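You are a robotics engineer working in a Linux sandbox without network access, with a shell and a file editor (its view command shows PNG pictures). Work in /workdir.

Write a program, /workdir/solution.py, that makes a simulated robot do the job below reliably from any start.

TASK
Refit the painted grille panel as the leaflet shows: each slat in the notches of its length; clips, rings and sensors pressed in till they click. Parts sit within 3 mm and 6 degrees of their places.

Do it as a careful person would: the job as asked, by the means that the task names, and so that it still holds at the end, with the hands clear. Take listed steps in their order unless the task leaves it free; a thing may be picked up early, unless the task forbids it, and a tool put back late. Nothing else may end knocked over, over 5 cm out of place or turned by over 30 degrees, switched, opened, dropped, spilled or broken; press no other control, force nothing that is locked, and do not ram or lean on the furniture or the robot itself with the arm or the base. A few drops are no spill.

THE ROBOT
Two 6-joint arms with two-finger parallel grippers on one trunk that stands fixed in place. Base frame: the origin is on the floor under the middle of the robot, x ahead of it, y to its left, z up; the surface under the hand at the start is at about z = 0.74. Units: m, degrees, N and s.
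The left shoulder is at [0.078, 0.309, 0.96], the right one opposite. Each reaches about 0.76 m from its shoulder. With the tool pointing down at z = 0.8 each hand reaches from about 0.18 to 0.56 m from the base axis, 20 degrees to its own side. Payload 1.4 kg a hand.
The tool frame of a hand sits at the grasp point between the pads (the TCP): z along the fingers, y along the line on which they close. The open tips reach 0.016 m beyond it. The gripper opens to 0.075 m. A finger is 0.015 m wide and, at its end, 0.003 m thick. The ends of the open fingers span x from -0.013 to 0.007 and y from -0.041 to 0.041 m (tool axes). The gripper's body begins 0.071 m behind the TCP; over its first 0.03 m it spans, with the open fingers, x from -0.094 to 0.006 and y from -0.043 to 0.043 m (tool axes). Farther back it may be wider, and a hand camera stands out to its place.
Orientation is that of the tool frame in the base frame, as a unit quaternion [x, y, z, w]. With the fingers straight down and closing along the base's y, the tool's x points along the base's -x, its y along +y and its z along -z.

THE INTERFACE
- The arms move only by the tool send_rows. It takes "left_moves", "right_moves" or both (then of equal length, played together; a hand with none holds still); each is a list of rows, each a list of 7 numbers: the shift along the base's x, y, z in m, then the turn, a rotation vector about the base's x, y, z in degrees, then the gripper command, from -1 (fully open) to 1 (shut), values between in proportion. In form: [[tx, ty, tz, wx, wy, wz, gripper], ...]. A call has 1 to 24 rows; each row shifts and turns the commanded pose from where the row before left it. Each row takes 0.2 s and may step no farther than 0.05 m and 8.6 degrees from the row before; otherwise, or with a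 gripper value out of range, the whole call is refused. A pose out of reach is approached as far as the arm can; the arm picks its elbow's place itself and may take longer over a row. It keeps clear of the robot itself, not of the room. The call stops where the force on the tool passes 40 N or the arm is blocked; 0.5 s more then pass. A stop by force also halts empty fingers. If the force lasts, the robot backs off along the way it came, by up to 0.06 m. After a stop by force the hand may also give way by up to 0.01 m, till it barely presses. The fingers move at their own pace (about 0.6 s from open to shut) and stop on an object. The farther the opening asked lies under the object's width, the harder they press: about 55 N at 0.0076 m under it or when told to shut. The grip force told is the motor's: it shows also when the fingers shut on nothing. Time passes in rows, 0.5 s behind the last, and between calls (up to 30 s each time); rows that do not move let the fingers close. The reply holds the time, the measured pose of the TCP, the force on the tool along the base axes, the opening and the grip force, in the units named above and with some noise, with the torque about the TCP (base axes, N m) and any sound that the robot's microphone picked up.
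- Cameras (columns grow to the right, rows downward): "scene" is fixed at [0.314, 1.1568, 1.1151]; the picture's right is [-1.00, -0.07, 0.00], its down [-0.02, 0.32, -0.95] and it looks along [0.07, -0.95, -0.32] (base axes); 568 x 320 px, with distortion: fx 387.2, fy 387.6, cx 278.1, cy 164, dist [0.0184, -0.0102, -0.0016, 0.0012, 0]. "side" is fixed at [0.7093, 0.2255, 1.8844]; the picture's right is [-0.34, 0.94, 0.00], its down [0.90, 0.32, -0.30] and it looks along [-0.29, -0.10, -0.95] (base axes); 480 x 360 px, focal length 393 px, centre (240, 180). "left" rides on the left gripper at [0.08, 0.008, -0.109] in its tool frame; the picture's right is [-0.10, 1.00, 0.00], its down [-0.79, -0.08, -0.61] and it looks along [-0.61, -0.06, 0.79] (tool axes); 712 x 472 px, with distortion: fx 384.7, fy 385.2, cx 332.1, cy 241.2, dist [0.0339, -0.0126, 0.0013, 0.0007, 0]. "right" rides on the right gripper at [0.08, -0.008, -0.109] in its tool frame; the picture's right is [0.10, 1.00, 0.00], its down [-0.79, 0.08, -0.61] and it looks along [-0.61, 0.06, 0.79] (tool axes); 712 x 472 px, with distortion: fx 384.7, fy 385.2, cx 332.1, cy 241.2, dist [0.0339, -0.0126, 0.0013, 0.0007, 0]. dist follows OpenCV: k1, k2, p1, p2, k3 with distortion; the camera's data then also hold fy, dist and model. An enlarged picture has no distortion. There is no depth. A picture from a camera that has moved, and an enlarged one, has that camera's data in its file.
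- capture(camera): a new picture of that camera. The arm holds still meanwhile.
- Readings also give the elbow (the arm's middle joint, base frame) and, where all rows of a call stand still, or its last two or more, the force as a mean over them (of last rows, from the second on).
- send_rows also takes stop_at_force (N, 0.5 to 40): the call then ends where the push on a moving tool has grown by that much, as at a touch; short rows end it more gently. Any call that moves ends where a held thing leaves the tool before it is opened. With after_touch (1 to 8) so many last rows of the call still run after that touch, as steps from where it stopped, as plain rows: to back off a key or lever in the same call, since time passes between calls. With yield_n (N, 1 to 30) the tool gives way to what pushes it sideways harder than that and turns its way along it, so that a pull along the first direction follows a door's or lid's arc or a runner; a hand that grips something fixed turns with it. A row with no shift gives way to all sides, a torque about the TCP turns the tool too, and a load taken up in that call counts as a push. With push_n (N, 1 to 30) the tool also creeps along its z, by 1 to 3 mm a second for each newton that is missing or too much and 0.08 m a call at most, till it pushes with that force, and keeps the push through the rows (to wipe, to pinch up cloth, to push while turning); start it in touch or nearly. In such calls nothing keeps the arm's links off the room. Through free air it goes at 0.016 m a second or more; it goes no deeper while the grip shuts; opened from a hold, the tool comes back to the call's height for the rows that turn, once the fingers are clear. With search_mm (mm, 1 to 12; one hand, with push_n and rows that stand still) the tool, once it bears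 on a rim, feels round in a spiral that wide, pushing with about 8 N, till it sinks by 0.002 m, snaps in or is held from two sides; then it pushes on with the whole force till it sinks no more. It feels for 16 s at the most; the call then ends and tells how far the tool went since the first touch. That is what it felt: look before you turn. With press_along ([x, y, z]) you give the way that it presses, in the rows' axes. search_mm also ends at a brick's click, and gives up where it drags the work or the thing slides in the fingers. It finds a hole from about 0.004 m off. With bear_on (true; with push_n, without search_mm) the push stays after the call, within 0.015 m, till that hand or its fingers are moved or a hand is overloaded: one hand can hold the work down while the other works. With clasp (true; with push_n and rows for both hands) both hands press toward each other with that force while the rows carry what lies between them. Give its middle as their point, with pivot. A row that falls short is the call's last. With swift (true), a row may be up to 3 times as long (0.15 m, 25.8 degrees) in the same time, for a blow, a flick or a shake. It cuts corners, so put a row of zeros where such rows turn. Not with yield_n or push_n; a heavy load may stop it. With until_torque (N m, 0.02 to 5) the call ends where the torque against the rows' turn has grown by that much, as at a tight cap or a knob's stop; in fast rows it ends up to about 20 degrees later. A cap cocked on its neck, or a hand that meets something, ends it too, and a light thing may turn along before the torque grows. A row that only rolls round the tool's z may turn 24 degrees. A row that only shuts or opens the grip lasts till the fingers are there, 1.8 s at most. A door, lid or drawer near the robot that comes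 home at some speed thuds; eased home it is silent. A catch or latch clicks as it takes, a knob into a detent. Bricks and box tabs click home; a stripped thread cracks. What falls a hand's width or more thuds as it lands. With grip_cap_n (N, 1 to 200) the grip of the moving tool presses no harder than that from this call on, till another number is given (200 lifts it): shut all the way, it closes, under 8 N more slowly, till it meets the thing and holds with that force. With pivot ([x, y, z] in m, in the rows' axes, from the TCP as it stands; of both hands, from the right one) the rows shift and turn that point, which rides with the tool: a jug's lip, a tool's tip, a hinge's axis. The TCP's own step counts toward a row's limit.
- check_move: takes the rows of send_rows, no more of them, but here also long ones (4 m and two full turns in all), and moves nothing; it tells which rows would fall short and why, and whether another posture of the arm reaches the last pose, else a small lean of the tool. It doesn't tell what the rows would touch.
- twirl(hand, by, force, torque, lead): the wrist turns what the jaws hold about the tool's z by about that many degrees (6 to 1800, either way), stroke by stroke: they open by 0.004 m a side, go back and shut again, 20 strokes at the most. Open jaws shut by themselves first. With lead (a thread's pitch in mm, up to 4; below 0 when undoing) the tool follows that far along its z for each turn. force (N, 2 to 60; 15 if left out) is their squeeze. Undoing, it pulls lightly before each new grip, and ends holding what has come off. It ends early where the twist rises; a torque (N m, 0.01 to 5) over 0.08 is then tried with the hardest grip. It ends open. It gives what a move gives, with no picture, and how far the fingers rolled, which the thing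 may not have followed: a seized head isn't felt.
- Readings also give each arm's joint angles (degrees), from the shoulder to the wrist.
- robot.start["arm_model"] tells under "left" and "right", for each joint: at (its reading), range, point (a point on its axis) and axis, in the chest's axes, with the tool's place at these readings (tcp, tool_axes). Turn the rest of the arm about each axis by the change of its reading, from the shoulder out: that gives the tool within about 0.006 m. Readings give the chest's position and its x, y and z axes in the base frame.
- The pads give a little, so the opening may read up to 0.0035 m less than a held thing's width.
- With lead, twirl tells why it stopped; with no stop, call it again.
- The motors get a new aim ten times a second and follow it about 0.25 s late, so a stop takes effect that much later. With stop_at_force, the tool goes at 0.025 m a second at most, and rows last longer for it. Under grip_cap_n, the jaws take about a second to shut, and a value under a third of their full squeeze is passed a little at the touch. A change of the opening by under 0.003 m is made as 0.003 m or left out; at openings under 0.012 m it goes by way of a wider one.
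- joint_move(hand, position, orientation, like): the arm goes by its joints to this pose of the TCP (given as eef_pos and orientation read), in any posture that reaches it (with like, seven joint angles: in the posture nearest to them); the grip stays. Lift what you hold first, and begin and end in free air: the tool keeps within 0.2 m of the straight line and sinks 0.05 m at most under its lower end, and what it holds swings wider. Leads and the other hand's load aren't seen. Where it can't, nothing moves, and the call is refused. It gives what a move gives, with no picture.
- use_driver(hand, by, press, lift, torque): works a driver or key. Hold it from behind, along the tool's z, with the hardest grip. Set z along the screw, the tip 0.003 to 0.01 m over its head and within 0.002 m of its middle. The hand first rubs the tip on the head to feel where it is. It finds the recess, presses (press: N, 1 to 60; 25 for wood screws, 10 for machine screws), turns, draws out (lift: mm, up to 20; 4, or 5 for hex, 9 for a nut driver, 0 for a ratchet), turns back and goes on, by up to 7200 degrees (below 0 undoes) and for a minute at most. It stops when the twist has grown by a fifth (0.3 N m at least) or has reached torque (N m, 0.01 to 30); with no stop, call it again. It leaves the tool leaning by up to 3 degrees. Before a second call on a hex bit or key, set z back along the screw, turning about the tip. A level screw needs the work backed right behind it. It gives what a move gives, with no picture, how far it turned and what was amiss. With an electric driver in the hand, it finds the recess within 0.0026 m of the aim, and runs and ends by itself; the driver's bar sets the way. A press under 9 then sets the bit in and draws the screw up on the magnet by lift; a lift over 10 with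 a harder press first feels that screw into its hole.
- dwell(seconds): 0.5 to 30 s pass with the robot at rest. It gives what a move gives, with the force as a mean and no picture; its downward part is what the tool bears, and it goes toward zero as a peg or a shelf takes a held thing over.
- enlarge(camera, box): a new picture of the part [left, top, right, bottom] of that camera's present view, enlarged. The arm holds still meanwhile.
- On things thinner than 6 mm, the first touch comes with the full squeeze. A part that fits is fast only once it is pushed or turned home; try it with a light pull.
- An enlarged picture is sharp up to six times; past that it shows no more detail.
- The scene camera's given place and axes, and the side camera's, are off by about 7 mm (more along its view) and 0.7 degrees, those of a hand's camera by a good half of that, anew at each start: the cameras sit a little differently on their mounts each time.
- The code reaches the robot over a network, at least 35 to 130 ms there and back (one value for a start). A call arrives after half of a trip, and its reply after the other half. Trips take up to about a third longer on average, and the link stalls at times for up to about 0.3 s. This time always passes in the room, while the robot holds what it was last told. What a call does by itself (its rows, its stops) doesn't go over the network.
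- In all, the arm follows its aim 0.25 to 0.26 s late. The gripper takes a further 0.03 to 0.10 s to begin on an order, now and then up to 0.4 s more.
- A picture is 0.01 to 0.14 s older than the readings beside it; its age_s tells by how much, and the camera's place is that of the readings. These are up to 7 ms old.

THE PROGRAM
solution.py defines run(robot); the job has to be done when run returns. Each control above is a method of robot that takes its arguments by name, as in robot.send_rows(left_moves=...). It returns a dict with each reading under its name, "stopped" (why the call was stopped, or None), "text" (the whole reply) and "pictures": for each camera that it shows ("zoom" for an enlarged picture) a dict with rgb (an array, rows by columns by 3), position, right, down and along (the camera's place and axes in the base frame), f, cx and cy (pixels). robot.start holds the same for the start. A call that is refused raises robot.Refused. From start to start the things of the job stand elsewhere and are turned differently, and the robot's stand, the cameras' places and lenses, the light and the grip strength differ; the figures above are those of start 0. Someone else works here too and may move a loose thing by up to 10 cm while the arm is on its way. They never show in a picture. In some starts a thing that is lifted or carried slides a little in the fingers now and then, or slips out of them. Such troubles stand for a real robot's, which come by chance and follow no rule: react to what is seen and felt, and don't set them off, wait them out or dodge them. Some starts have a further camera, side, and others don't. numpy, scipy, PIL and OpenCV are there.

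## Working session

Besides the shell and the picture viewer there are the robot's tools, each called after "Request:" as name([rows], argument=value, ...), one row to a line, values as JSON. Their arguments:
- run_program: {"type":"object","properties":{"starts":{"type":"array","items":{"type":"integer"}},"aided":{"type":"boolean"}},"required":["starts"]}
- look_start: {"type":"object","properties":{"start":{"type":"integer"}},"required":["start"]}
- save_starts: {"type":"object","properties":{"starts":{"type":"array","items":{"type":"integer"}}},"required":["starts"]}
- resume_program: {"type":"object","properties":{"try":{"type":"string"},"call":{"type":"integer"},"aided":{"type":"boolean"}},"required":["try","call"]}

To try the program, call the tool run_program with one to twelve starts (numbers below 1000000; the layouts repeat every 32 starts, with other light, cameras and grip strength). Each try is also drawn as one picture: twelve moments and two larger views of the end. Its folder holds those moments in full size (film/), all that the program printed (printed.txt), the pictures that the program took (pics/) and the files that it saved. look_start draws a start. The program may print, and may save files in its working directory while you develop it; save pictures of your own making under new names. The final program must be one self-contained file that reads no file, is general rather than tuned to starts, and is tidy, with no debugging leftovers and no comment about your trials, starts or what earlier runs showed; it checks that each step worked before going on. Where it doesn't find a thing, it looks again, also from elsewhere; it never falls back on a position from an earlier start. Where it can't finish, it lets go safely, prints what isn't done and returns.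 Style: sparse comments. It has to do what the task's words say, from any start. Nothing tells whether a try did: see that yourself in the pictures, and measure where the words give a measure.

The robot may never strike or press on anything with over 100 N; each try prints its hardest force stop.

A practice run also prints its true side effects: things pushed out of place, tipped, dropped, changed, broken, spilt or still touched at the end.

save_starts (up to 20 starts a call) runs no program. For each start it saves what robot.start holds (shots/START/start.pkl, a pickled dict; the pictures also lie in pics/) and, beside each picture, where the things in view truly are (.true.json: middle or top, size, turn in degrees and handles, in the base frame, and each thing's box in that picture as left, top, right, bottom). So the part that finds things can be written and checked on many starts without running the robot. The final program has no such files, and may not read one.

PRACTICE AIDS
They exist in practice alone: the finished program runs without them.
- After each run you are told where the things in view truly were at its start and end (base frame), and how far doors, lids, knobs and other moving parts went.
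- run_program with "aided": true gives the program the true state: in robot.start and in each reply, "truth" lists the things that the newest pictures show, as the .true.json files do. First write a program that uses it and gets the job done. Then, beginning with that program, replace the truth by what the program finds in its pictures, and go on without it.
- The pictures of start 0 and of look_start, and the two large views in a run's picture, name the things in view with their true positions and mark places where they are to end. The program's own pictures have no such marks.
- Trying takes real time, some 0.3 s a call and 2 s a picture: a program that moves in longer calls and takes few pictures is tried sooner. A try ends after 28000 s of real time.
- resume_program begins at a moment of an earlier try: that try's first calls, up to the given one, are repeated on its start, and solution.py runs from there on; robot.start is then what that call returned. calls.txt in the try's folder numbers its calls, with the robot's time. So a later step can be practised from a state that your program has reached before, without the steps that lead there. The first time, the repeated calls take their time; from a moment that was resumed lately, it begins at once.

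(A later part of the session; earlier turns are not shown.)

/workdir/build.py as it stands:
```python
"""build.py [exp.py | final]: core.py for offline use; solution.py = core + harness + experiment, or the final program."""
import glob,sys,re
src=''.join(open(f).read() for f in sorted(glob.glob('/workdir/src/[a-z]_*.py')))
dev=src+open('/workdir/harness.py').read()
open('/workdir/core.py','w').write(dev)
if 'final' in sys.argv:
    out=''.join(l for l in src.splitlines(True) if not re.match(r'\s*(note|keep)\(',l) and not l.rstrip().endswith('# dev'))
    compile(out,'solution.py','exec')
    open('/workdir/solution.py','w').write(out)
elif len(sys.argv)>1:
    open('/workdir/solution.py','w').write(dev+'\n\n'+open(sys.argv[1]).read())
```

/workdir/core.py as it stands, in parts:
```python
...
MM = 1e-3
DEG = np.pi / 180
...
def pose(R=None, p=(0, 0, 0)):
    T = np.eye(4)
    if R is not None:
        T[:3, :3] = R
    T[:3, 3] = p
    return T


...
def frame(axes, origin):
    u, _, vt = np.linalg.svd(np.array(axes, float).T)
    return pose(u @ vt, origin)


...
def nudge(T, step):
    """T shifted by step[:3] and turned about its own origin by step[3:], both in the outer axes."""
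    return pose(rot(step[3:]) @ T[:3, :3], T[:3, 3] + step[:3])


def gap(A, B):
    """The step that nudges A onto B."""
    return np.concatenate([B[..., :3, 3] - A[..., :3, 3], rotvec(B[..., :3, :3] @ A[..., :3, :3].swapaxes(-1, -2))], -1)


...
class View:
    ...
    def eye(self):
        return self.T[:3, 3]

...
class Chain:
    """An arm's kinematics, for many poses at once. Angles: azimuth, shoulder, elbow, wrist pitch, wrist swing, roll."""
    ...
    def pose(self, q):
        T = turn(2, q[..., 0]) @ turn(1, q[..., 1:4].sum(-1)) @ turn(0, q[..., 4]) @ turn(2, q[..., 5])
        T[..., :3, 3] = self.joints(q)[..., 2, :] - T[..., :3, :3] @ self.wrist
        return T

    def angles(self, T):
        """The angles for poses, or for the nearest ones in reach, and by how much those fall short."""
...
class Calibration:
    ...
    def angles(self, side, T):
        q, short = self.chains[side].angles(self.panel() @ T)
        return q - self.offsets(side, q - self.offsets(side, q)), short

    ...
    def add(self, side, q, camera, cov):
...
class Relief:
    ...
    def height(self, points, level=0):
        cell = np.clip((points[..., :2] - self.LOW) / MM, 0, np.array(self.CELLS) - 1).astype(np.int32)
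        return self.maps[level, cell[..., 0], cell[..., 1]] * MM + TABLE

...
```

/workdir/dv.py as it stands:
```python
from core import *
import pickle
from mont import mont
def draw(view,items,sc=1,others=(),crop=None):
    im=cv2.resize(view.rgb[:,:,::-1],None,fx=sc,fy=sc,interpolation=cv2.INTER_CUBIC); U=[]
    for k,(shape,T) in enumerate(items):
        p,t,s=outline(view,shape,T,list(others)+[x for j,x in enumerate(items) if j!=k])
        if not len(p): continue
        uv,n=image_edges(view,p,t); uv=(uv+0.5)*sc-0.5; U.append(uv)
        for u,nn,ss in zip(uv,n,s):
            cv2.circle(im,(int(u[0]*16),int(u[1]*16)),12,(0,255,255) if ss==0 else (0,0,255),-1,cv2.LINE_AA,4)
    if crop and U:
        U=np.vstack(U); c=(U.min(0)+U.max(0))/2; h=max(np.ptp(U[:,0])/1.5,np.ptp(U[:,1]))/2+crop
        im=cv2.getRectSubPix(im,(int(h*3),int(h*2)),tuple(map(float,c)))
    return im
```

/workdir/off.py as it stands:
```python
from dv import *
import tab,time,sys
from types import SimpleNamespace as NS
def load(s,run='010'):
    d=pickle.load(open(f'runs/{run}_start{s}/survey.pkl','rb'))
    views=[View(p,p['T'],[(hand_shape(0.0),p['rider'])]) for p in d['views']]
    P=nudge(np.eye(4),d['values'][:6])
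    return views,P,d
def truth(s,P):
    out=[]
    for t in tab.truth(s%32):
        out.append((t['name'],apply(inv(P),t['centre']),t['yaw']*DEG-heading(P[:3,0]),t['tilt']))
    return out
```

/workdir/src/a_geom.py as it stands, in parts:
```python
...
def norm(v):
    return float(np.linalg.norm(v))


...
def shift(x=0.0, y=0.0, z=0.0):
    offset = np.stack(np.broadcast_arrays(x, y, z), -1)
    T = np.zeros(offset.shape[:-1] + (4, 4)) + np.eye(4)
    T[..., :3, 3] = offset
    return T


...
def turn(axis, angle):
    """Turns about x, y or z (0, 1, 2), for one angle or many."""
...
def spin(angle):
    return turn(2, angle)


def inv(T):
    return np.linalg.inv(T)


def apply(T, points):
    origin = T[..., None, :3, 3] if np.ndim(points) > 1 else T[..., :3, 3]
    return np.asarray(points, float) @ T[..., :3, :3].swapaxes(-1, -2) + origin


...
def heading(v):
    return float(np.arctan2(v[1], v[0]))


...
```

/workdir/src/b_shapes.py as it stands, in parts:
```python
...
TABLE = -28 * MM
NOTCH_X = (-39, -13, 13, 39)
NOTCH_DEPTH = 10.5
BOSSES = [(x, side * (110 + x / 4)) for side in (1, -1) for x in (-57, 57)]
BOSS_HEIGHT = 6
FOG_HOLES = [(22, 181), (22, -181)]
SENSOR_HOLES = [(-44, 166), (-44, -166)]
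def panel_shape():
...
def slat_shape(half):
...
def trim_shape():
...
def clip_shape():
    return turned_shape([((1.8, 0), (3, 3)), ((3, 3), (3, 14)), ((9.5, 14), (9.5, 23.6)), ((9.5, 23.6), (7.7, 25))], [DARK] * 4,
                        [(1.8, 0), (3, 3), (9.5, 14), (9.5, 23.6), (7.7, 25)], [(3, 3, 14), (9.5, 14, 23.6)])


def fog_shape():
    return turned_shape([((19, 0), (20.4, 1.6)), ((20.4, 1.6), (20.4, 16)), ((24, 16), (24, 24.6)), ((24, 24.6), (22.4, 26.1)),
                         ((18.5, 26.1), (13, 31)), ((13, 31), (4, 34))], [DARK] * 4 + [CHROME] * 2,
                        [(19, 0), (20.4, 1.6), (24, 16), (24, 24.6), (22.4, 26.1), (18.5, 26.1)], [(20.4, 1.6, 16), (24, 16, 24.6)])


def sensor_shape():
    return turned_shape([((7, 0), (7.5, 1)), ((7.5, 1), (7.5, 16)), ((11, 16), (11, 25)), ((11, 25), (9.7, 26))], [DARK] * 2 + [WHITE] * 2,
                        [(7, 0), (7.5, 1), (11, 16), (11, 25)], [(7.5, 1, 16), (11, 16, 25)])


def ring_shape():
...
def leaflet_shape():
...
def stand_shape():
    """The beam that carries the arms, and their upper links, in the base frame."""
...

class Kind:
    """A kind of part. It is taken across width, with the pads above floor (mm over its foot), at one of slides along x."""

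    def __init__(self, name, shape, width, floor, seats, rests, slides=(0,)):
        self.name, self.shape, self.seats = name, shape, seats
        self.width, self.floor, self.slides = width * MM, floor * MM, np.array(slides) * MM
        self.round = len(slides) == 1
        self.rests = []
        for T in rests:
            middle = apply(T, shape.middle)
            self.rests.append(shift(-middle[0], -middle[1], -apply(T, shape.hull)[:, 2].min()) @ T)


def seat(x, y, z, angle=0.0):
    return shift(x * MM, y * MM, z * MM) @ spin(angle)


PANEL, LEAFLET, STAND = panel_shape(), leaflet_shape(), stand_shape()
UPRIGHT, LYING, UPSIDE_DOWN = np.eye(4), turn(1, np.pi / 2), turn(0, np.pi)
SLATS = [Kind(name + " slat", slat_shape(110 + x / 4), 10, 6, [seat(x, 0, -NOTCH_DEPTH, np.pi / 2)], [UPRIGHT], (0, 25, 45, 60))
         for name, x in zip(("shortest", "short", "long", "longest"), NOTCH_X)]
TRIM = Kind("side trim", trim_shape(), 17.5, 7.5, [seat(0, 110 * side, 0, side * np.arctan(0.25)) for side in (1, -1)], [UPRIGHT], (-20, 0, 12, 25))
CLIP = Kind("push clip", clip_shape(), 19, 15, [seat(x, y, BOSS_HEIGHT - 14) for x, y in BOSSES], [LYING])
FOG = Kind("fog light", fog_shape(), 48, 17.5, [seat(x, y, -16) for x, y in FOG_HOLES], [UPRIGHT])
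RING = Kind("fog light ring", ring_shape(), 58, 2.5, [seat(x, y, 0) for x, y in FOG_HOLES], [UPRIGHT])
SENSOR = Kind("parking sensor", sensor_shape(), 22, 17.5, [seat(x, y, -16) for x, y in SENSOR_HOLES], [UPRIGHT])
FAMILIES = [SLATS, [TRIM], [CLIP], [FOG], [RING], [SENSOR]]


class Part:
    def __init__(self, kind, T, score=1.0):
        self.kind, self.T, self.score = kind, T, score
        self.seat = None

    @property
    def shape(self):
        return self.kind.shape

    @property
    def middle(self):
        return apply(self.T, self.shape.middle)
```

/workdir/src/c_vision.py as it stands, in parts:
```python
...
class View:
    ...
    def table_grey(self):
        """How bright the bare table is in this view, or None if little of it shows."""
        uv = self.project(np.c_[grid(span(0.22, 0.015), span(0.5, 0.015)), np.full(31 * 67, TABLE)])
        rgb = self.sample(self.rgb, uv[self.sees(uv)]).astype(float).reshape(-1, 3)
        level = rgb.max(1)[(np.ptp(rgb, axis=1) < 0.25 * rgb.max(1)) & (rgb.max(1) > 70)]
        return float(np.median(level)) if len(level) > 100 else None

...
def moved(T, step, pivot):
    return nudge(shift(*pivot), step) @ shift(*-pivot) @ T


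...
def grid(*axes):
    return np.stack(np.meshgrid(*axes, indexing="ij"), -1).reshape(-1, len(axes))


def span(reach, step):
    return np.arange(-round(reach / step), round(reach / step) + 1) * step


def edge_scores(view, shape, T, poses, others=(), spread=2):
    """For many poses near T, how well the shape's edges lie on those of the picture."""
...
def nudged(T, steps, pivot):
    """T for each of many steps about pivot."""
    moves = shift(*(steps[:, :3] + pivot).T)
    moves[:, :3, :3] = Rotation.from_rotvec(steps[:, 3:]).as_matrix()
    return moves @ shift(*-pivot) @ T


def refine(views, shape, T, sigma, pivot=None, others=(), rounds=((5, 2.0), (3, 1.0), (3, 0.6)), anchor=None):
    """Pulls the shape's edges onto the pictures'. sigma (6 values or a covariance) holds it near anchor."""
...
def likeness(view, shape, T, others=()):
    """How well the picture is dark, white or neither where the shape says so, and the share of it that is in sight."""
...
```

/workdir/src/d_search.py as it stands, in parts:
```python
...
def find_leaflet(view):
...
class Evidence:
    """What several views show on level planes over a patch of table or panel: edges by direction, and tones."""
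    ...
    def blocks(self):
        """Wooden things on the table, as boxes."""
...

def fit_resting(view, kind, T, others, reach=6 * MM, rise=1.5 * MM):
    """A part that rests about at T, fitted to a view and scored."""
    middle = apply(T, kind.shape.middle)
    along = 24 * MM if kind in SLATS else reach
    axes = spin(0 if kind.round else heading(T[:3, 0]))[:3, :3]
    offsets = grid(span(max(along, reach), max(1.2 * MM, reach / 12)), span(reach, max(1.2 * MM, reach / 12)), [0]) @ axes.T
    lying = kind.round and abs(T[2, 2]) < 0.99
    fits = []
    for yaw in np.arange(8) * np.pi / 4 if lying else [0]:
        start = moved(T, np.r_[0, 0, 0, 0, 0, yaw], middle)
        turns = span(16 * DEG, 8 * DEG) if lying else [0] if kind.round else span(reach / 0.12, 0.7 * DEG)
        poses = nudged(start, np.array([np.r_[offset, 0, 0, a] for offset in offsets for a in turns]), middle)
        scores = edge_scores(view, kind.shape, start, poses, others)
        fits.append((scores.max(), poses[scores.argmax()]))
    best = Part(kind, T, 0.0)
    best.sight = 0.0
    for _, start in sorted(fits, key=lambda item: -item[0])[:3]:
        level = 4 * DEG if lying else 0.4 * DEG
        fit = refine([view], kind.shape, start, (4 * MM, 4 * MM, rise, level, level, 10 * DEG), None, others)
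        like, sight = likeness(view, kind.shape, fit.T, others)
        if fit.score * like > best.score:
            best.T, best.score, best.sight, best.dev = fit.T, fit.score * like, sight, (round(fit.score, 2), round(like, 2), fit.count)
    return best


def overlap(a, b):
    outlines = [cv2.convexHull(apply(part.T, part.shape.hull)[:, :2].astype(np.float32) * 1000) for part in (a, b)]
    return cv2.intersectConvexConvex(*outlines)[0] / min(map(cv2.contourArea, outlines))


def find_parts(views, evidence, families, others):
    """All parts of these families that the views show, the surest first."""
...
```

View /workdir/start0/pics/000_side.png

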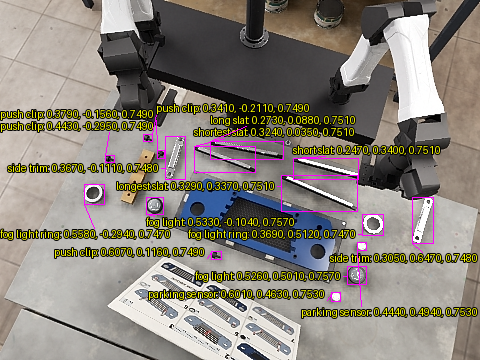

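```bash
cd /workdir && cat tab.py mont.py showlog.py; ls runs/010_start0 runs/010_start0/pics | head -60; cat runs/010_start0/log.txt | head -80; cat shots/0/pics/*side.true.json | head -50
```

```text
import json,glob,pickle,numpy as np
def truth(s):
    T={}
    for f in glob.glob(f'shots/{s}/pics/*.true.json'):
        for t in json.load(open(f))['things']:
            T[(t['name'],tuple(t['centre']))]=t
    return list(T.values())
if __name__=='__main__':
  for s in list(range(16))+[32,33]:
    d=pickle.load(open(f'shots/{s}/start.pkl','rb'))
    T=truth(s)
    print(s,len(T),'L',d['left_eef_pos'],'R',d['right_eef_pos'],d['chest position'], 'z',T[0]['foot_top_z'][0], 'f',d['pictures']['left']['f'],d['pictures']['left']['rgb'].shape,d['pictures']['right']['f'],d['pictures']['right']['rgb'].shape)
    ab={'shortest slat':'s1','short slat':'s2','long slat':'s3','longest slat':'s4','side trim':'tr','fog light':'fog','fog light ring':'ring','parking sensor':'sen','push clip':'clip'}
    print('   ','; '.join(f"{ab.get(t['name'],t['name'])} {int(t['centre'][0]*1000)},{int(t['centre'][1]*1000)}"+(f" y{t['yaw']:.0f}" if t['name'] in('side trim','push clip') or 'slat' in t['name'] else '')+(f" t{t['tilt']}" if t['tilt'] not in (0,90) or (t['tilt']==0)==(t['name']=='push clip') else '') for t in sorted(T,key=lambda t:t['name'])))
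  print({(t['name'],tuple(t['size'])) for s in range(16) for t in truth(s)})
import sys, cv2, numpy as np
def mont(files, out, cols=2, w=712, rot=False):
    ims=[]
    for f in files:
        im=cv2.imread(f) if isinstance(f,str) else f
        if rot: im=im[::-1,::-1]
        s=w/im.shape[1]
        im=cv2.resize(im,None,fx=s,fy=s,interpolation=cv2.INTER_CUBIC if s>1 else cv2.INTER_AREA)
        im=np.ascontiguousarray(im[:,:w])
        if im.shape[1]<w: im=np.pad(im,((0,0),(0,w-im.shape[1]),(0,0)))
        if isinstance(f,str): cv2.putText(im,'/'.join(f.split('/')[-3:]).replace('/pics',''),(4,14),0,0.45,(0,255,255),1)
        ims.append(im)
    rows=[]
    for i in range(0,len(ims),cols):
        r=ims[i:i+cols]; h=max(x.shape[0] for x in r)
        r=[np.pad(x,((0,h-x.shape[0]),(0,0),(0,0))) for x in r]
        while len(r)<cols: r.append(np.zeros_like(r[0]))
        rows.append(np.hstack(r))
    cv2.imwrite(out,np.vstack(rows))
if __name__=='__main__':
    out=sys.argv[1]; cols=int(sys.argv[2]); w=int(sys.argv[3])
    mont(sys.argv[4:],out,cols,abs(w),w<0)
import pickle,sys,cv2,numpy as np
from mont import mont
def show(run,sel,out,cols,w):
    log,_=pickle.load(open(run+'/log.pkl','rb')); ims=[]
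    for i,P in enumerate(log):
        if sel(i,P):
            im=P['rgb'][:,:,::-1].copy(); cv2.putText(im,f"{i} {P['tag']} w{P['w']*1000:.1f}",(4,20),0,0.7,(0,255,255),1); ims.append(im)
    mont(ims,out,cols,w)
runs/010_start0:
calls.pkl
calls.txt
film
film.png
log.txt
pics
printed.txt
solution.py
survey.pkl

runs/010_start0/pics:
000_left.json
000_left.png
000_right.json
000_right.png
000_scene.json
000_scene.png
000_side.json
000_side.png
006_left.json
006_left.png
009_left.json
009_left.png
013_left.json
013_left.png
016_left.json
016_left.png
018_left.json
018_left.png
021_left.json
021_left.png
023_left.json
023_left.png
026_left.json
026_left.png
028_left.json
028_left.png
031_left.json
031_left.png
033_left.json
033_left.png
035_left.json
035_left.png
041_right.json
041_right.png
044_right.json
044_right.png
046_right.json
046_right.png
049_right.json
049_right.png
051_right.json
051_right.png
054_right.json
054_right.png
056_right.json
056_right.png
058_right.json
058_right.png
[0 0s] fingers left 0.89 [ 9.7 -1.2 -4.6]
[1 1s] fingers right 0.99 [0.9 0.7 1.5]
[3 6s] travel right [-310. -635.  212.] miss [-0.5  0.4 -0.5] [ 0.1 -0.3  0.3] None
[4 10s] travel left [-39. -28. 140.] miss [-0.2  0.4  0.3] [ 0.2 -0.3  0.1] None
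[5 10s] paint 0.41
[5 10s] locate left doubt 533.0 score 0.95 208 off [ 15.13 -40.1   -7.5   -2.7   -0.06   2.25]
[6 12s] travel left [ -9.  19. 193.] miss [-0.1 -0.6  1.2] [-0.2  0.1  0.2] None
[7 12s] locate left doubt 5.8 score 0.95 267 off [ 0.61 -1.22 -0.1  -0.1  -0.16  0.1 ]
[9 20s] travel left [-11.  81. 163.] miss [-0.9 -0.8 -1.7] [ 0.2 -0.2  0.1] None
[10 20s] paint 0.25
[11 23s] travel left [ -3.  50. 109.] miss [-0.3  1.9 -1.1] [ 0.5 -0.2 -0.5] None
[12 23s] locate left doubt 8.5 score 0.91 251 off [ 1.79 -0.63  1.93 -0.15  0.07  0.09]
[13 26s] travel left [-12.  72. 165.] miss [0.  0.1 2.8] [0.1 0.1 0.2] None
[14 26s] locate left doubt 3.5 score 0.94 304 off [ 0.37  0.74 -0.37 -0.02 -0.06  0.09]
[15 29s] travel left [-62.  -1. 161.] miss [ 0.2  1.2 -1.5] [-0.1 -0.7  0.4] None
[16 29s] locate left doubt 3.6 score 0.96 420 off [ 0.21  0.13  1.1   0.21  0.02 -0.07]
[17 33s] travel left [-37. 266. 162.] miss [-0.9  0.2 -1.4] [-0.4  0.  -0.2] None
[18 33s] locate left doubt 3.9 score 0.94 35 off [ 0.35 -0.98  0.4  -0.09 -0.04 -0.11]
[19 37s] travel left [-143. -287.  162.] miss [-0.4 -1.6  1.3] [-0.1 -0.2  0.2] None
[20 37s] locate left doubt 4.3 score 0.0 0 off [0. 0. 0. 0. 0. 0.]
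[21 39s] travel left [-315. -133.  222.] miss [ 0.8  3.4 -1.2] [ 0.3 -0.2 -0.2] None
[22 39s] locate left doubt 4.8 score 0.94 162 off [-0.64 -0.07 -0.56  0.31 -0.3  -0.04]
[23 44s] travel left [-259.  489.  222.] miss [-1.4 -0.2  1. ] [ 0.   0.2 -0.2] None
[24 44s] locate left doubt 4.4 score 0.0 0 off [0. 0. 0. 0. 0. 0.]
[25 46s] travel left [-154.  500.  162.] miss [0.2 0.1 0.4] [-0.2  0.1  0.3] None
[26 46s] locate left doubt 4.1 score 0.0 0 off [0. 0. 0. 0. 0. 0.]
[27 48s] travel left [-84. 441. 162.] miss [-0.9 -0.7  0.1] [-0.1 -0.1 -0.2] None
[28 48s] locate left doubt 3.8 score 0.0 0 off [0. 0. 0. 0. 0. 0.]
[29 52s] travel left [-287.  290.  210.] miss [ 1.6 -0.8  0.8] [-0.3 -0.5  0.4] None
[31 59s] travel right [ -41. -113.  111.] miss [ 0.3 -0.3  0.2] [ 0.2 -0.4  0.3] None
[32 59s] paint 0.42
[32 59s] locate right doubt 62.4 score 0.95 208 off [  1.6  -20.79 -13.28   0.99   1.1   -2.69]
[33 63s] travel right [ -39. -220.  148.] miss [0.5 2.7 2.3] [ 0.7  0.1 -0.1] None
[34 63s] locate right doubt 7.8 score 0.92 345 off [ 1.64  6.3   3.77 -0.41  1.35  0.18]
[35 66s] travel right [ -48. -140.  105.] miss [ 1.2  0.7 -1.4] [-0.3  0.2 -0.1] None
[36 66s] locate right doubt 4.4 score 0.97 234 off [ 1.88 -2.1  -0.14 -0.15 -0.49  0.01]
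[37 69s] travel right [  -4. -230.  148.] miss [-0.2  0.4  1.9] [ 0.2 -0.   0.3] None
[38 69s] locate right doubt 3.3 score 0.97 252 off [-0.16  1.9   1.72 -0.13  0.19  0.05]
[39 73s] travel right [ -24. -649.  221.] miss [0.2 0.4 0.2] [0.  0.2 0.3] None
[40 73s] locate right doubt 4.4 score 0.0 0 off [0. 0. 0. 0. 0. 0.]
[41 77s] travel right [-231. -314.  222.] miss [1.  2.3 0.2] [ 0.1  0.  -0.5] None
[42 77s] locate right doubt 5.1 score 0.96 209 off [ 3.6  -0.56  0.36 -0.38 -0.47 -0.19]
[43 80s] travel right [   4. -491.  222.] miss [ 1.7 -0.9 -0.6] [-0.2 -0.1 -0.2] None
[44 80s] locate right doubt 3.8 score 0.0 0 off [0. 0. 0. 0. 0. 0.]
[45 82s] travel right [  64. -490.  162.] miss [-1.7  1.4 -1.3] [-0.1 -0.1  0.1] None
[46 82s] locate right doubt 3.9 score 0.0 0 off [0. 0. 0. 0. 0. 0.]
[46 82s] values [  1.6   0.7 256.4   0.5   1.1   0.    0.7   0.    0.1  -0.5   1.1  -0.6  -0.3  -0.    0.1  -0.5  -0.1  -0.1  -0.5  -0.4  -0.   -0.5   0.2  -0.4   0.   -0.8   0.6   0.6   0.5   0.7  -1.9   1.5   0.4
   0.1  -0.   -1. ] [0.4839 0.2025 0.7693 0.0009 0.002  0.0033]
[46 82s] cpu 5.59764625
{"time_s": 0.0, "things": [{"name": "shortest slat", "centre": [0.324, 0.035, 0.751], "size": [0.2, 0.01, 0.022], "yaw": -92.0, "tilt": 0, "foot_top_z": [0.74, 0.762], "box": [194, 146, 255, 172]}, {"name": "short slat", "centre": [0.247, 0.34, 0.751], "size": [0.214, 0.01, 0.022], "yaw": -87.0, "tilt": 0, "foot_top_z": [0.74, 0.762], "box": [293, 158, 358, 179]}, {"name": "long slat", "centre": [0.273, 0.088, 0.751], "size": [0.226, 0.01, 0.022], "yaw": -82.0, "tilt": 0, "foot_top_z": [0.74, 0.762], "box": [210, 141, 283, 159]}, {"name": "longest slat", "centre": [0.329, 0.337, 0.751], "size": [0.24, 0.01, 0.022], "yaw": -95.0, "tilt": 0, "foot_top_z": [0.74, 0.762], "box": [281, 175,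 357, 211]}, {"name": "side trim", "centre": [0.305, 0.647, 0.748], "size": [0.022, 0.142, 0.016], "yaw": -94.0, "tilt": 0, "foot_top_z": [0.74, 0.756], "box": [412, 197, 433, 243]}, {"name": "fog light", "centre": [0.526, 0.501, 0.757], "size": [0.048, 0.048, 0.034], "yaw": 80.0, "tilt": 0, "foot_top_z": [0.74, 0.774], "box": [347, 266, 366, 284]}, {"name": "side trim", "centre": [0.367, -0.111, 0.748], "size": [0.022, 0.142, 0.016], "yaw": -84.0, "tilt": 0, "foot_top_z": [0.74, 0.756], "box": [165, 136, 185, 179]}, {"name": "fog light", "centre": [0.533, -0.104, 0.757], "size": [0.048, 0.048, 0.034], "yaw": 120.0, "tilt": 0, "foot_top_z": [0.74, 0.774], "box": [146, 197, 163, 214]}, {"name": "fog light ring", "centre": [0.369, 0.512, 0.747], "size": [0.058, 0.058, 0.014], "yaw": 160.0, "tilt": 0, "foot_top_z": [0.74, 0.754], "box": [362, 214, 383, 235]}, {"name": "fog light ring", "centre": [0.558, -0.294, 0.747], "size": [0.058, 0.058, 0.014], "yaw": -130.0, "tilt": 0, "foot_top_z": [0.74, 0.754], "box": [84, 184, 104, 204]}, {"name": "parking sensor", "centre": [0.444, 0.494, 0.753], "size": [0.022, 0.022, 0.026], "yaw": 25.0, "tilt": 0, "foot_top_z": [0.74, 0.766], "box": [357, 242, 366, 250]}, {"name": "parking sensor", "centre": [0.601, 0.463, 0.753], "size": [0.022, 0.022, 0.026], "yaw": 101.0, "tilt": 0, "foot_top_z": [0.74, 0.766], "box": [331, 292, 340, 301]}, {"name": "push clip", "centre": [0.443, -0.295, 0.749], "size": [0.019, 0.019, 0.025], "yaw": 96.0, "tilt": 90, "foot_top_z": [0.74, 0.759], "box": [105, 155, 114, 162]}, {"name": "push clip", "centre": [0.607, 0.116, 0.749], "size": [0.019, 0.019, 0.025], "yaw": 87.0, "tilt": 90, "foot_top_z": [0.74, 0.759], "box": [211, 251, 221, 259]}, {"name": "push clip", "centre": [0.379, -0.156, 0.749], "size": [0.019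, 0.019, 0.025], "yaw": -11.0, "tilt": 90, "foot_top_z": [0.74, 0.759], "box": [157, 150, 164, 158]}, {"name": "push clip", "centre": [0.341, -0.211, 0.749], "size": [0.019, 0.019, 0.025], "yaw": 81.0, "tilt": 90, "foot_top_z": [0.74, 0.759], "box": [143, 134, 152, 141]}]}
```

```bash
cd /workdir && cat > t6.py <<'EOF'
from core import *
import pickle,sys
def calls(path):
    f=open(path,'rb'); out=[]
    while True:
        try: out.append(pickle.load(f))
        except EOFError: return out
if __name__=='__main__':
  np.set_printoptions(suppress=True,linewidth=200,precision=2)
  for s in (0,1):
    C=calls(f'runs/010_start{s}/calls.pkl'); st=C[0][2]
    chest=frame(st["chest axes"],st["chest position"])
    side='left'; ch=Chain(st['arm_model'][side],chest)
    if s==0: print(ch.limits/DEG, ch.links, ch.wrist)
    rd=lambda r: pose(Rotation.from_quat(r[side+'_orientation']).as_matrix(),r[side+'_eef_pos'])
    cmd=rd(st)
    for name,k,r in C[1:]:
        if name=='send_rows' and side+'_moves' in k:
            qs=[ch.angles(cmd)[0]]
            for row in k[side+'_moves']:
                cmd=nudge(cmd,np.r_[row[:3],np.array(row[3:6])*DEG]); qs.append(ch.angles(cmd)[0])
            q=ch.angles(rd(r))[0]
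            print(len(qs)-1,'lag',(qs[-1]-q)/DEG,'last',((qs[-1]-qs[max(-3,-len(qs))])/DEG).round(0),'mm',gap(rd(r),cmd)[:3]/MM)
EOF
python3 t6.py; python3 - <<'EOF'
import pickle
f=open('/workdir/runs/010_start0/calls.pkl','rb'); pickle.load(f); pickle.load(f);pickle.load(f); r=pickle.load(f); print(r[2]['text'])
EOF
```

```text
[[-173.01  147.99]
 [ -88.01  117.99]
 [ -11.75  161.25]
 [ -74.26  101.74]
 [ -88.     88.  ]
 [-118.01  117.99]] [0.26 0.25 0.07] [-0.04 -0.   -0.17]
1 lag [ 0.   -0.05  0.03 -0.03  0.15  0.12] last [0. 0. 0. 0. 0. 0.] mm [ 0.2 -0.3  0. ]
19 lag [-0.08  0.07 -0.07  0.1  -0.26 -0.13] last [-7.  3. -3. -0. -2.  7.] mm [-0.01  0.07  0.28]
4 lag [-0.06  0.34 -0.8   0.62 -0.22 -0.28] last [ 6. -2. -3.  6. -1.  0.] mm [ 0.68 -0.17  1.6 ]
24 lag [-0.07 -0.23  0.32 -0.34  0.12 -0.14] last [  2.  -0.   1.  -1.   3. -11.] mm [ 0.08 -0.88  0.11]
8 lag [-0.05 -0.2   0.4  -0.49  0.08 -0.24] last [  2.  -0.   2.  -2.   2. -12.] mm [ 0.38 -0.51 -0.31]
10 lag [-0.06  0.03  0.15 -0.33 -0.2   0.39] last [-3.  3. -4.  1. -4. 10.] mm [ 0.44  0.31 -1.07]
13 lag [-0.04  0.11 -0.53  0.47 -0.02  0.06] last [-1. -1. -1.  1. -0. 13.] mm [ 0.11 -0.19  1.59]
8 lag [-0.   -0.42  0.59 -0.66 -0.2  -0.17] last [ -2.  -5.   7.  -6.  -1. -15.] mm [0.31 0.36 0.06]
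12 lag [ 0.04  0.04  0.35 -0.32  0.11 -0.11] last [ 7.  4. -6.  4.  1. -6.] mm [ 0.05 -0.08 -1.75]
18 lag [-0.28  0.1  -0.12 -0.14 -0.08 -0.58] last [-8.  0. -0. -1.  2. -5.] mm [-0.73 -2.19 -0.32]
7 lag [-0.06 -0.12  0.35 -0.15 -0.29 -0.03] last [ -3. -12.   9.   4.  -4.   7.] mm [ 0.02  1.04 -1.18]
21 lag [ 0.16 -0.19  0.42 -0.3   0.01  0.37] last [10.  3. -3.  1. -1. 14.] mm [-1.12  0.33 -0.58]
4 lag [-0.02  0.09 -0.14  0.17 -0.08 -0.09] last [-5.  8. -6. -2. -0.  1.] mm [-0.22 -0.11 -0.01]
3 lag [-0.02 -0.48  0.9  -0.44 -0.05  0.12] last [-7.  0. -1.  0. -0. -0.] mm [-1.09 -0.78 -0.22]
18 lag [ 0.18 -0.13  0.07  0.17  0.47 -0.21] last [  2.  -6.   4.   1.   2. -11.] mm [ 0.06 -1.34  0.26]
1 lag [ 0.04 -0.    0.    0.    0.    0.04] last [0. 0. 0. 0. 0. 0.] mm [0.2 0.2 0. ]
14 lag [-0.04  0.12 -0.1  -0.09  0.38 -0.4 ] last [ 6.  2. -1. -2.  3. -7.] mm [ 0.86 -1.26  0.27]
3 lag [-0.05  0.14 -0.13 -0.09  0.23 -0.1 ] last [  5.   7. -16.  10.   8.   3.] mm [ 0.75 -0.78  0.01]
24 lag [-0.06  0.31 -0.57  0.25 -0.12  0.11] last [-3. -0.  2. -2. -4. 11.] mm [ 0.91 -0.56  0.28]
9 lag [-0.02  0.11 -0.19  0.03 -0.21  0.12] last [-3.  0.  2. -2. -4. 11.] mm [ 0.73 -0.18  0.44]
11 lag [-0.1   0.02 -0.14 -0.19  0.14 -0.44] last [ 4.  1.  0. -2.  7. -8.] mm [ 0.69 -1.77  0.43]
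13 lag [ 0.05  0.24 -0.54  0.43  0.06  0.12] last [ -1.  -1.  -0.   1.  -2. -14.] mm [0.18 0.21 0.56]
4 lag [-0.1  -0.13 -0.17  0.27 -0.08  0.29] last [-4. -8. 12. -7.  0. 10.] mm [-0.55 -0.06  1.56]
8 lag [ 0.11 -0.37  0.6  -0.44  0.24 -0.06] last [ -8.  -8.   5.   6.   2. -12.] mm [-0.55  0.41 -0.85]
14 lag [-0.11 -0.53  0.85 -0.61  0.17 -0.2 ] last [ 9.  2. -2.  0.  0. -4.] mm [-0.91 -1.25 -0.71]
10 lag [-0.04  0.06 -0.11 -0.04  0.2   0.14] last [ 7.  3. -1. -2. -0. 20.] mm [ 0.96 -0.06  0.03]
16 lag [-0.12  0.32 -0.57  0.43 -0.09  0.15] last [-1.  2. -4.  1. -2. 12.] mm [ 0.91 -0.27  0.18]
3 lag [-0.1  -0.07  0.32 -0.03 -0.2  -0.02] last [ 7.  0. -0. -0. -0.  0.] mm [-0.43 -0.89 -0.64]
3 lag [-0.11 -0.06  0.33 -0.1  -0.1  -0.29] last [ 7. -0.  1. -0. -0. -0.] mm [ 0.03 -1.11 -0.89]
24 lag [-0.12  0.63 -1.36  1.01 -0.33 -0.06] last [-9. -1.  1.  0.  0. -0.] mm [ 0.8  -0.92  2.06]
4 lag [ 0.15  0.08 -0.35  0.26 -0.01  0.21] last [-9. -1.  1.  1.  0. -0.] mm [1.11 0.26 1.04]
24 lag [-0.26  0.01  0.17 -0.11  0.03 -0.41] last [ 8. -2.  2. -0.  1. -6.] mm [ 0.45 -1.56 -0.81]
8 lag [ 0.14  0.21 -0.04 -0.13  0.02 -0.12] last [ 8. -2.  2. -0.  1. -6.] mm [ 0.13  0.9  -0.65]
time: 5.8
left_eef_pos: [0.2803, 0.4389, 0.9691]
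left_orientation: [-0.003, 1.0, 0.005, 0.0]
left_contact_force: [-1.0, 0.2, -0.4]
left_torque: [0.02, -0.02, 0.0]
left_gripper_width: 0.0
left_grip_force: 41.7
left_joint angles: [-27.5, 5.5, 0.0, 101.3, 72.9, 90.5, -27.2]
left_elbow: [0.1001, 0.3209, 1.2231]
right_eef_pos: [0.1904, -0.4857, 0.9804]
right_orientation: [0.464, 0.885, -0.022, 0.037]
right_contact_force: [0.3, -0.2, -1.1]
right_torque: [0.0, 0.0, -0.05]
right_gripper_width: 0.0
right_grip_force: 40.4
right_joint angles: [-54.8, -4.8, 0.0, 108.4, 71.5, 90.3, 0.5]
right_elbow: [0.0589, -0.2979, 1.223]
right joints allow a turn about the tool's z of: [120.0, -120.0]
chest position: [0.0001, 0.0, 0.96]
chest axes: [[1.0, 0.0, 0.0], [0.0, 1.0, 0.0], [0.0, 0.0, 1.0]]
```

```bash
cd /workdir && python3 - <<'EOF'
from t6 import *
C=calls('runs/010_start0/calls.pkl')
for name,k,r in C[4:7]:
    print(name,{a:b for a,b in r.items() if a not in('text',) and not a.startswith('right') and not a.startswith('chest')})
EOF
cat runs/010_start0/calls.txt | head -12; cat runs/010_start0/printed.txt
```

```text
send_rows {'stopped': None, 'time': 10.2, 'left_eef_pos': [0.4615, 0.1214, 0.9078], 'left_orientation': [0.892, 0.418, 0.154, -0.073], 'left_contact_force': [-3.6, 2.5, -0.6], 'left_torque': [-0.03, -0.02, -0.02], 'left_gripper_width': 0.0, 'left_grip_force': 42.0, 'left_joint angles': [36.7, 36.0, 0.0, 79.3, 63.8, 109.5, -93.2], 'left_elbow': [0.2, 0.1952, 1.1742], "left joints allow a turn about the tool's z of": [20.0, -220.0], 'pictures': {}}
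capture {'stopped': None, 'taken': '', 'pictures': {'left': {'position': array([0.4923, 0.1462, 1.0361]), 'right': array([ 0.707 , -0.7064, -0.0335]), 'down': array([-0.6635, -0.6789,  0.3144]), 'along': array([-0.2448, -0.2   , -0.9487]), 'f': 384.7, 'cx': 332.1, 'cy': 241.2, 'fy': 385.2, 'dist': array([ 0.0339, -0.0126,  0.0013,  0.0007,  0.    ]), 'model': 'radial', 'age_s': 0.023}}}
send_rows {'stopped': None, 'time': 12.2, 'left_eef_pos': [0.4753, 0.2165, 0.9659], 'left_orientation': [0.846, 0.497, 0.159, -0.111], 'left_contact_force': [-3.1, 1.5, -1.0], 'left_torque': [-0.02, 0.0, 0.03], 'left_gripper_width': 0.0, 'left_grip_force': 42.2, 'left_joint angles': [25.6, 31.4, 0.0, 74.3, 74.7, 112.4, -93.5], 'left_elbow': [0.202, 0.2317, 1.1849], "left joints allow a turn about the tool's z of": [20.0, -220.0], 'pictures': {}}
1 1.3 s send_rows
2 2.5 s send_rows
3 5.8 s send_rows
4 10.2 s send_rows
5 10.2 s capture
6 12.2 s send_rows
7 12.3 s capture
8 18.0 s send_rows
9 20.1 s send_rows
10 20.2 s capture
11 23.0 s send_rows
12 23.1 s capture
```

```bash
cd /workdir && python3 - <<'EOF'
import re
p='src/b_shapes.py'; s=open(p).read()
a=s.index('class Kind:'); b=s.index('class Part:')
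s=s[:a]+'''class Kind:
    """A kind of part. It is taken across width, with the pads above floor, at one of slides along its x.
    It meets the rim of its seat at entry over the seated height. All in mm."""

    def __init__(self, name, shape, seats, rests, width, floor, entry, slides=(0,), clicks=False):
        self.name, self.shape, self.seats, self.clicks = name, shape, seats, clicks
        self.width, self.floor, self.entry, self.slides = width * MM, floor * MM, entry * MM, np.array(slides) * MM
        self.round = len(slides) == 1
        self.rests = []
        for T in rests:
            middle = apply(T, shape.middle)
            self.rests.append(shift(-middle[0], -middle[1], -apply(T, shape.hull)[:, 2].min()) @ T)


def seat(x, y, z, angle=0.0):
    return shift(x * MM, y * MM, z * MM) @ spin(angle)


PANEL, LEAFLET, STAND = panel_shape(), leaflet_shape(), stand_shape()
UPRIGHT, LYING, UPSIDE_DOWN = np.eye(4), turn(1, np.pi / 2), turn(0, np.pi)
SLATS = [Kind(name + " slat", slat_shape(110 + x / 4), [seat(x, 0, -NOTCH_DEPTH, np.pi / 2)], [UPRIGHT],
              width=10, floor=7, entry=NOTCH_DEPTH, slides=np.array([48, 60, 72]) + x / 4)
         for name, x in zip(("shortest", "short", "long", "longest"), NOTCH_X)]
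TRIM = Kind("side trim", trim_shape(), [seat(0, 110 * side, 0, side * np.arctan(0.25)) for side in (1, -1)], [UPRIGHT],
            width=17.5, floor=7.5, entry=BOSS_HEIGHT, slides=(10, 20, 30))
CLIP = Kind("push clip", clip_shape(), [seat(x, y, BOSS_HEIGHT - 14) for x, y in BOSSES], [LYING], width=19, floor=15, entry=14, clicks=True)
FOG = Kind("fog light", fog_shape(), [seat(x, y, -16) for x, y in FOG_HOLES], [UPRIGHT], width=48, floor=17.5, entry=16)
RING = Kind("fog light ring", ring_shape(), [seat(x, y, 0) for x, y in FOG_HOLES], [UPRIGHT], width=58, floor=2.5, entry=10, clicks=True)
SENSOR = Kind("parking sensor", sensor_shape(), [seat(x, y, -16) for x, y in SENSOR_HOLES], [UPRIGHT], width=22, floor=17.5, entry=16, clicks=True)
FAMILIES = [SLATS, [TRIM], [CLIP], [FOG], [RING], [SENSOR]]
KINDS = [kind for family in FAMILIES for kind in family]


'''+s[b:]
open(p,'w').write(s)

p='src/d_search.py'; s=open(p).read()
a=s.index('def fit_resting('); b=s.index('def overlap(')
s=s[:a]+'''def fit_resting(view, kind, T, others, reach=6 * MM, rise=1.5 * MM):
    """A part that rests about at T, fitted to a view and scored."""
    middle = apply(T, kind.shape.middle)
    axes = spin(0 if kind.round else heading(T[:3, 0]))[:3, :3]
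    across = span(reach, max(1.2 * MM, reach / 12))
    offsets = grid([0] if kind in SLATS else across, across, [0]) @ axes.T
    lying = kind.round and abs(T[2, 2]) < 0.99
    fits = []
    for yaw in np.arange(8) * np.pi / 4 if lying else [0]:
        start = moved(T, np.r_[0, 0, 0, 0, 0, yaw], middle)
        turns = span(16 * DEG, 8 * DEG) if lying else [0] if kind.round else span(reach / 0.12, 0.7 * DEG)
        poses = nudged(start, np.array([np.r_[offset, 0, 0, a] for offset in offsets for a in turns]), middle)
        scores = edge_scores(view, kind.shape, start, poses, others)
        if kind in SLATS:
            start = poses[scores.argmax()]
            along = span(8 * reach, MM)
            poses = start @ shift(along)
            scores = edge_scores(view, kind.shape, start, poses, others) - 0.5 * np.abs(along)
        fits.append((scores.max(), poses[scores.argmax()]))
    best = Part(kind, T, 0.0)
    for _, start in sorted(fits, key=lambda item: -item[0])[:3]:
        level = 4 * DEG if lying else 0.4 * DEG
        fit = refine([view], kind.shape, start, (4 * MM, 4 * MM, rise, level, level, 10 * DEG), None, others)
        like, sight = likeness(view, kind.shape, fit.T, others)
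        if fit.score * like > best.score:
            best.T, best.score, best.sight = fit.T, fit.score * like, sight
            best.dev = (round(fit.score, 2), round(like, 2), fit.count)  # dev
    return best


'''+s[b:]
open(p,'w').write(s)
p='src/b_shapes.py'; s=open(p).read()
s=s.replace('''        self.seat = None
''','''        self.sight = 0.0
        self.seat = None
''')
open(p,'w').write(s)
EOF
cat > t5.py <<'EOF'
from off import *
def align(parts,tr):
    A=[];B=[]
    for p in parts:
        k=min(range(16),key=lambda k:norm(tr[k][1]-p.middle))
        if p.score>0.6 and norm(tr[k][1]-p.middle)<0.025 and p.kind not in SLATS: A.append(tr[k][1][:2]);B.append(p.middle[:2])
    A=np.array(A);B=np.array(B); a=A-A.mean(0); b=B-B.mean(0)
    ang=np.arctan2((a[:,0]*b[:,1]-a[:,1]*b[:,0]).sum(),(a*b).sum())
    return shift(*B.mean(0))@spin(ang)@shift(*-A.mean(0))
if __name__=='__main__':
  for s in map(int,sys.argv[1:]):
    views,P,d=load(s); t=time.time()
    g=[v.table_grey() for v in views]; grey=np.median([x for x in g if x])
    for v,x in zip(views,g): v.grey=x or grey
    L=find_leaflet(views[5]); fx=[(PANEL,np.eye(4)),(STAND,inv(P)),(LEAFLET,L)]
    c=apply(inv(P),[(0.15,-.53,0),(0.15,.8,0),(.8,-.53,0),(.8,.8,0)])[:,:2]
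    E=Evidence(views,c.min(0),c.max(0),TABLE,fx); t1=time.time()-t
    B=E.blocks(); parts=find_parts(views,E,FAMILIES,fx+B); tr=truth(s,P)
    M=align(parts,tr); tr=[(a,apply(M,b),c,d) for a,b,c,d in tr]
    print('start',s,'blocks',len(B),'t',round(t1,1),round(time.time()-t,1),'align',(M[:2,3]/MM).round(),round(heading(M[:3,0])/DEG,1))
    used=set()
    for p in parts:
        k=min(range(16),key=lambda k:norm(tr[k][1]-p.middle)); e=(p.middle-tr[k][1])/MM
        ok=norm(e)<8 and tr[k][0]==p.kind.name
        if ok: used.add(k)
        if (not ok and p.score>0.45) or ok and (p.score<0.62 or norm(e)>4): print('  ','ok ' if ok else 'BAD',p.kind.name,round(p.score,2),p.dev,round(p.sight,2),'rough',round(p.rough,2),'view',p.view,(p.middle/MM).round(),e.round(1) if norm(e)<30 else '',tr[k][0] if norm(e)<30 and not ok else '')
    print('   missed',[(tr[k][0],(tr[k][1]/MM).round()) for k in range(16) if k not in used])
    im=np.dstack([E.maps[2,8],E.maps[2,:8].max(0),E.maps[2,11]//2+E.maps[4,10]//2])[66:-66,66:-66].copy()
    cv2.imwrite(f'tmp/ev{s}.png',im[::-1,::-1])
EOF
python3 build.py && (python3 t5.py 0 1 2 3 > tmp/a.txt & python3 t5.py 4 5 6 7 > tmp/b.txt; wait; cat tmp/a.txt tmp/b.txt)
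```

```text
start 0 blocks 3 t 3.1 10.3 align [2. 1.] 0.4
   ok  longest slat 0.94 (0.94, 1.0, 53) 1.0 rough 0.77 view 1 [-151.  137.  -21.] [ 2.9  2.  -2.3] 
   ok  fog light 0.93 (0.93, 1.0, 123) 1.0 rough 0.65 view 7 [  57. -305.  -10.] [5.2 0.  1.7] 
   ok  push clip 0.86 (0.86, 1.0, 76) 1.0 rough 0.74 view 19 [-141. -417.  -19.] [-1.2 -3.8  0.8] 
   ok  side trim 0.85 (0.85, 1.0, 137) 1.0 rough 0.81 view 7 [-109. -314.  -20.] [ 4.7 -0.7  1.6] 
   ok  fog light ring 0.7 (0.72, np.float64(0.98), 160) 1.0 rough 0.83 view 19 [  72. -498.  -25.] [-5.4 -2.5 -3.7] 
   ok  fog light ring 0.68 (0.68, 1.0, 166) 1.0 rough 0.89 view 11 [-117.  313.  -21.] [-2.4  2.9  1.3] 
   BAD side trim 0.67 (0.67, 1.0, 109) 0.93 rough 0.71 view 16 [ -28. -666.  -20.]  
   BAD push clip 0.57 (0.57, 1.0, 75) 1.0 rough 0.65 view 0 [-217.   41.  -19.]  
   BAD push clip 0.55 (0.55, 1.0, 73) 1.0 rough 0.68 view 0 [-152.   28.  -19.]  
   ok  push clip 0.49 (0.71, np.float64(0.69), 76) 1.0 rough 0.67 view 12 [-101. -355.  -19.] [1.1 2.8 1.1] 
   BAD side trim 0.48 (0.48, 1.0, 129) 1.0 rough 0.63 view 16 [-134. -667.  -20.]  
   missed []
start 1 blocks 1 t 2.9 10.3 align [ 0. 12.] 1.5
   ok  parking sensor 0.9 (0.9, 1.0, 101) 1.0 rough 0.77 view 8 [ 87. 385. -16.] [-2.5  2.2 -2.3] 
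   BAD longest slat 0.78 (0.78, 1.0, 46) 0.89 rough 0.67 view 6 [-218.   81.  -18.] [  0.  -13.7  -0.6] short slat
   ok  fog light ring 0.68 (0.68, 1.0, 141) 0.9 rough 0.82 view 20 [ -87. -524.  -22.] [ 0.2 -7.  -0.6] 
   missed [('short slat', array([-218.,   95.,  -17.]))]
start 2 blocks 2 t 2.7 9.5 align [ 9. -9.] -1.0
   BAD longest slat 0.94 (0.96, 1.0, 40) 0.83 rough 0.61 view 12 [-165. -138.  -20.] [  0.8 -18.3  -3.1] shortest slat
   BAD push clip 0.53 (0.53, 1.0, 72) 1.0 rough 0.76 view 2 [-231.   37.  -19.]  
   missed [('shortest slat', array([-166., -120.,  -17.]))]
start 3 blocks 1 t 3.0 10.7 align [-2. -3.] 0.2
   BAD longest slat 0.98 (0.98, 1.0, 45) 0.95 rough 0.75 view 16 [-131.   -5.  -19.] [-0.4  7.9 -0.9] long slat
   ok  longest slat 0.72 (0.96, np.float64(0.75), 164) 1.0 rough 0.72 view 7 [-123.  273.  -21.] [ 1.  -2.6 -3.2] 
   BAD short slat 0.67 (0.69, np.float64(0.96), 30) 0.88 rough 0.57 view 2 [  84. -133.  -17.]  
   BAD shortest slat 0.52 (0.57, np.float64(0.92), 61) 1.0 rough 0.63 view 16 [-271.  -96.  -17.]  
   BAD push clip 0.46 (0.54, np.float64(0.85), 47) 0.85 rough 0.66 view 11 [168. 437. -19.] [ 1.9 24.2  1.7] side trim
   BAD side trim 0.46 (0.46, 1.0, 128) 1.0 rough 0.58 view 20 [-108. -613.  -21.]  
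   BAD long slat 0.46 (0.51, np.float64(0.89), 71) 1.0 rough 0.58 view 16 [-271. -285.  -17.]  
   BAD parking sensor 0.45 (0.45, 1.0, 86) 1.0 rough 0.55 view 12 [ 187. -167.  -15.]  
   missed [('long slat', array([-130.,  -13.,  -18.]))]
start 4 blocks 1 t 3.0 10.7 align [ 5. -3.] -0.6
   BAD longest slat 0.8 (0.91, 1.0, 40) 0.73 rough 0.74 view 13 [-203. -197.  -17.] [3.  7.2 1.6] long slat
   BAD longest slat 0.55 (0.76, np.float64(0.73), 31) 0.88 rough 0.62 view 2 [  84. -108.  -18.]  
   BAD side trim 0.51 (0.51, 1.0, 137) 1.0 rough 0.62 view 19 [-194. -612.  -20.]  
   missed [('long slat', array([-206., -205.,  -19.]))]
start 5 blocks 1 t 2.8 9.6 align [-13.  10.] 2.0
   BAD side trim 0.98 (0.98, 1.0, 139) 1.0 rough 0.94 view 8 [-53. 508. -17.] [ 1.1 11.   1.1] side trim
   ok  shortest slat 0.93 (0.93, 1.0, 51) 1.0 rough 0.65 view 4 [-145. -140.  -19.] [ 0.9  2.5 -3. ] 
   ok  longest slat 0.92 (0.92, 1.0, 63) 1.0 rough 0.8 view 1 [-154.  134.  -20.] [ 1.4  2.1 -4.1] 
   BAD parking sensor 0.9 (0.9, 1.0, 101) 1.0 rough 0.7 view 7 [141. 307. -16.] [ 1.1 10.3 -3. ] parking sensor
   BAD fog light 0.88 (0.88, 1.0, 125) 1.0 rough 0.69 view 9 [-179.  410.  -12.] [ 3.7 13.8 -1.7] fog light
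   BAD parking sensor 0.86 (0.86, 1.0, 95) 1.0 rough 0.84 view 7 [ 64. 413. -16.] [ 3.  10.4 -2.7] parking sensor
   BAD short slat 0.74 (0.74, 1.0, 52) 1.0 rough 0.76 view 2 [-214.   90.  -17.] [ 3.6 -8.3 -0.6] short slat
   ok  fog light ring 0.71 (0.73, np.float64(0.99), 162) 1.0 rough 0.81 view 16 [ 214. -403.  -23.] [-0.3 -3.1 -4.8] 
   BAD fog light ring 0.69 (0.69, 1.0, 160) 1.0 rough 0.77 view 6 [ 13. 310. -21.] [ 5.2  6.9 -1.5] fog light ring
   BAD push clip 0.48 (0.48, 1.0, 72) 1.0 rough 0.69 view 13 [-136.  -87.  -18.]  
   BAD push clip 0.45 (0.45, 1.0, 73) 1.0 rough 0.69 view 11 [-173. -234.  -19.]  
   missed [('short slat', array([-218.,   98.,  -16.])), ('side trim', array([-54., 497., -19.])), ('fog light', array([-182.,  396.,  -10.])), ('fog light ring', array([  8., 303., -19.])), ('parking sensor', array([ 61., 402., -13.])), ('parking sensor', array([140., 296., -13.]))]
start 6 blocks 1 t 3.0 9.7 align [6. 6.] 0.5
   BAD longest slat 0.86 (0.86, 1.0, 153) 1.0 rough 0.71 view 4 [-104. -107.  -20.] [ 2.1  4.4 -0.9] long slat
   ok  side trim 0.83 (0.83, 1.0, 130) 1.0 rough 0.76 view 16 [ -38. -332.  -24.] [-5.1 -1.5 -2.5] 
   ok  fog light ring 0.69 (0.69, np.float64(0.99), 152) 1.0 rough 0.8 view 13 [ 152. -342.  -18.] [-3.2  5.1  4.5] 
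   BAD push clip 0.55 (0.55, 1.0, 76) 1.0 rough 0.68 view 16 [-200. -258.  -19.]  
   BAD side trim 0.53 (0.53, 1.0, 130) 1.0 rough 0.6 view 16 [ -39. -315.  -21.] [-6.  15.8  1. ] side trim
   missed [('long slat', array([-107., -111.,  -19.]))]
start 7 blocks 3 t 2.9 10.8 align [-7. 14.] 1.8
   ok  longest slat 0.99 (0.99, 1.0, 50) 0.97 rough 0.75 view 2 [-119.  134.  -19.] [ 4.8  5.3 -0.4] 
   ok  push clip 0.94 (0.94, 1.0, 71) 1.0 rough 0.76 view 19 [ -30. -335.  -18.] [ 0.7 -4.   3. ] 
   ok  push clip 0.9 (0.9, 1.0, 77) 1.0 rough 0.67 view 19 [  75. -349.  -19.] [-1.  -3.4  1.9] 
   ok  side trim 0.89 (0.89, 1.0, 129) 1.0 rough 0.9 view 10 [-182.  370.  -22.] [ 0.4  4.4 -0.8] 
   ok  fog light ring 0.63 (0.68, np.float64(0.92), 161) 1.0 rough 0.86 view 17 [ -39. -493.  -22.] [-0.2 -4.7  0.9] 
   BAD push clip 0.5 (0.5, 1.0, 75) 1.0 rough 0.65 view 1 [-159.   51.  -18.]  
   ok  long slat 0.49 (0.85, np.float64(0.57), 139) 1.0 rough 0.76 view 12 [-222. -124.  -18.] [-0.2  2.7  0.7] 
   missed [('shortest slat', array([-184., -139.,  -19.]))]
```

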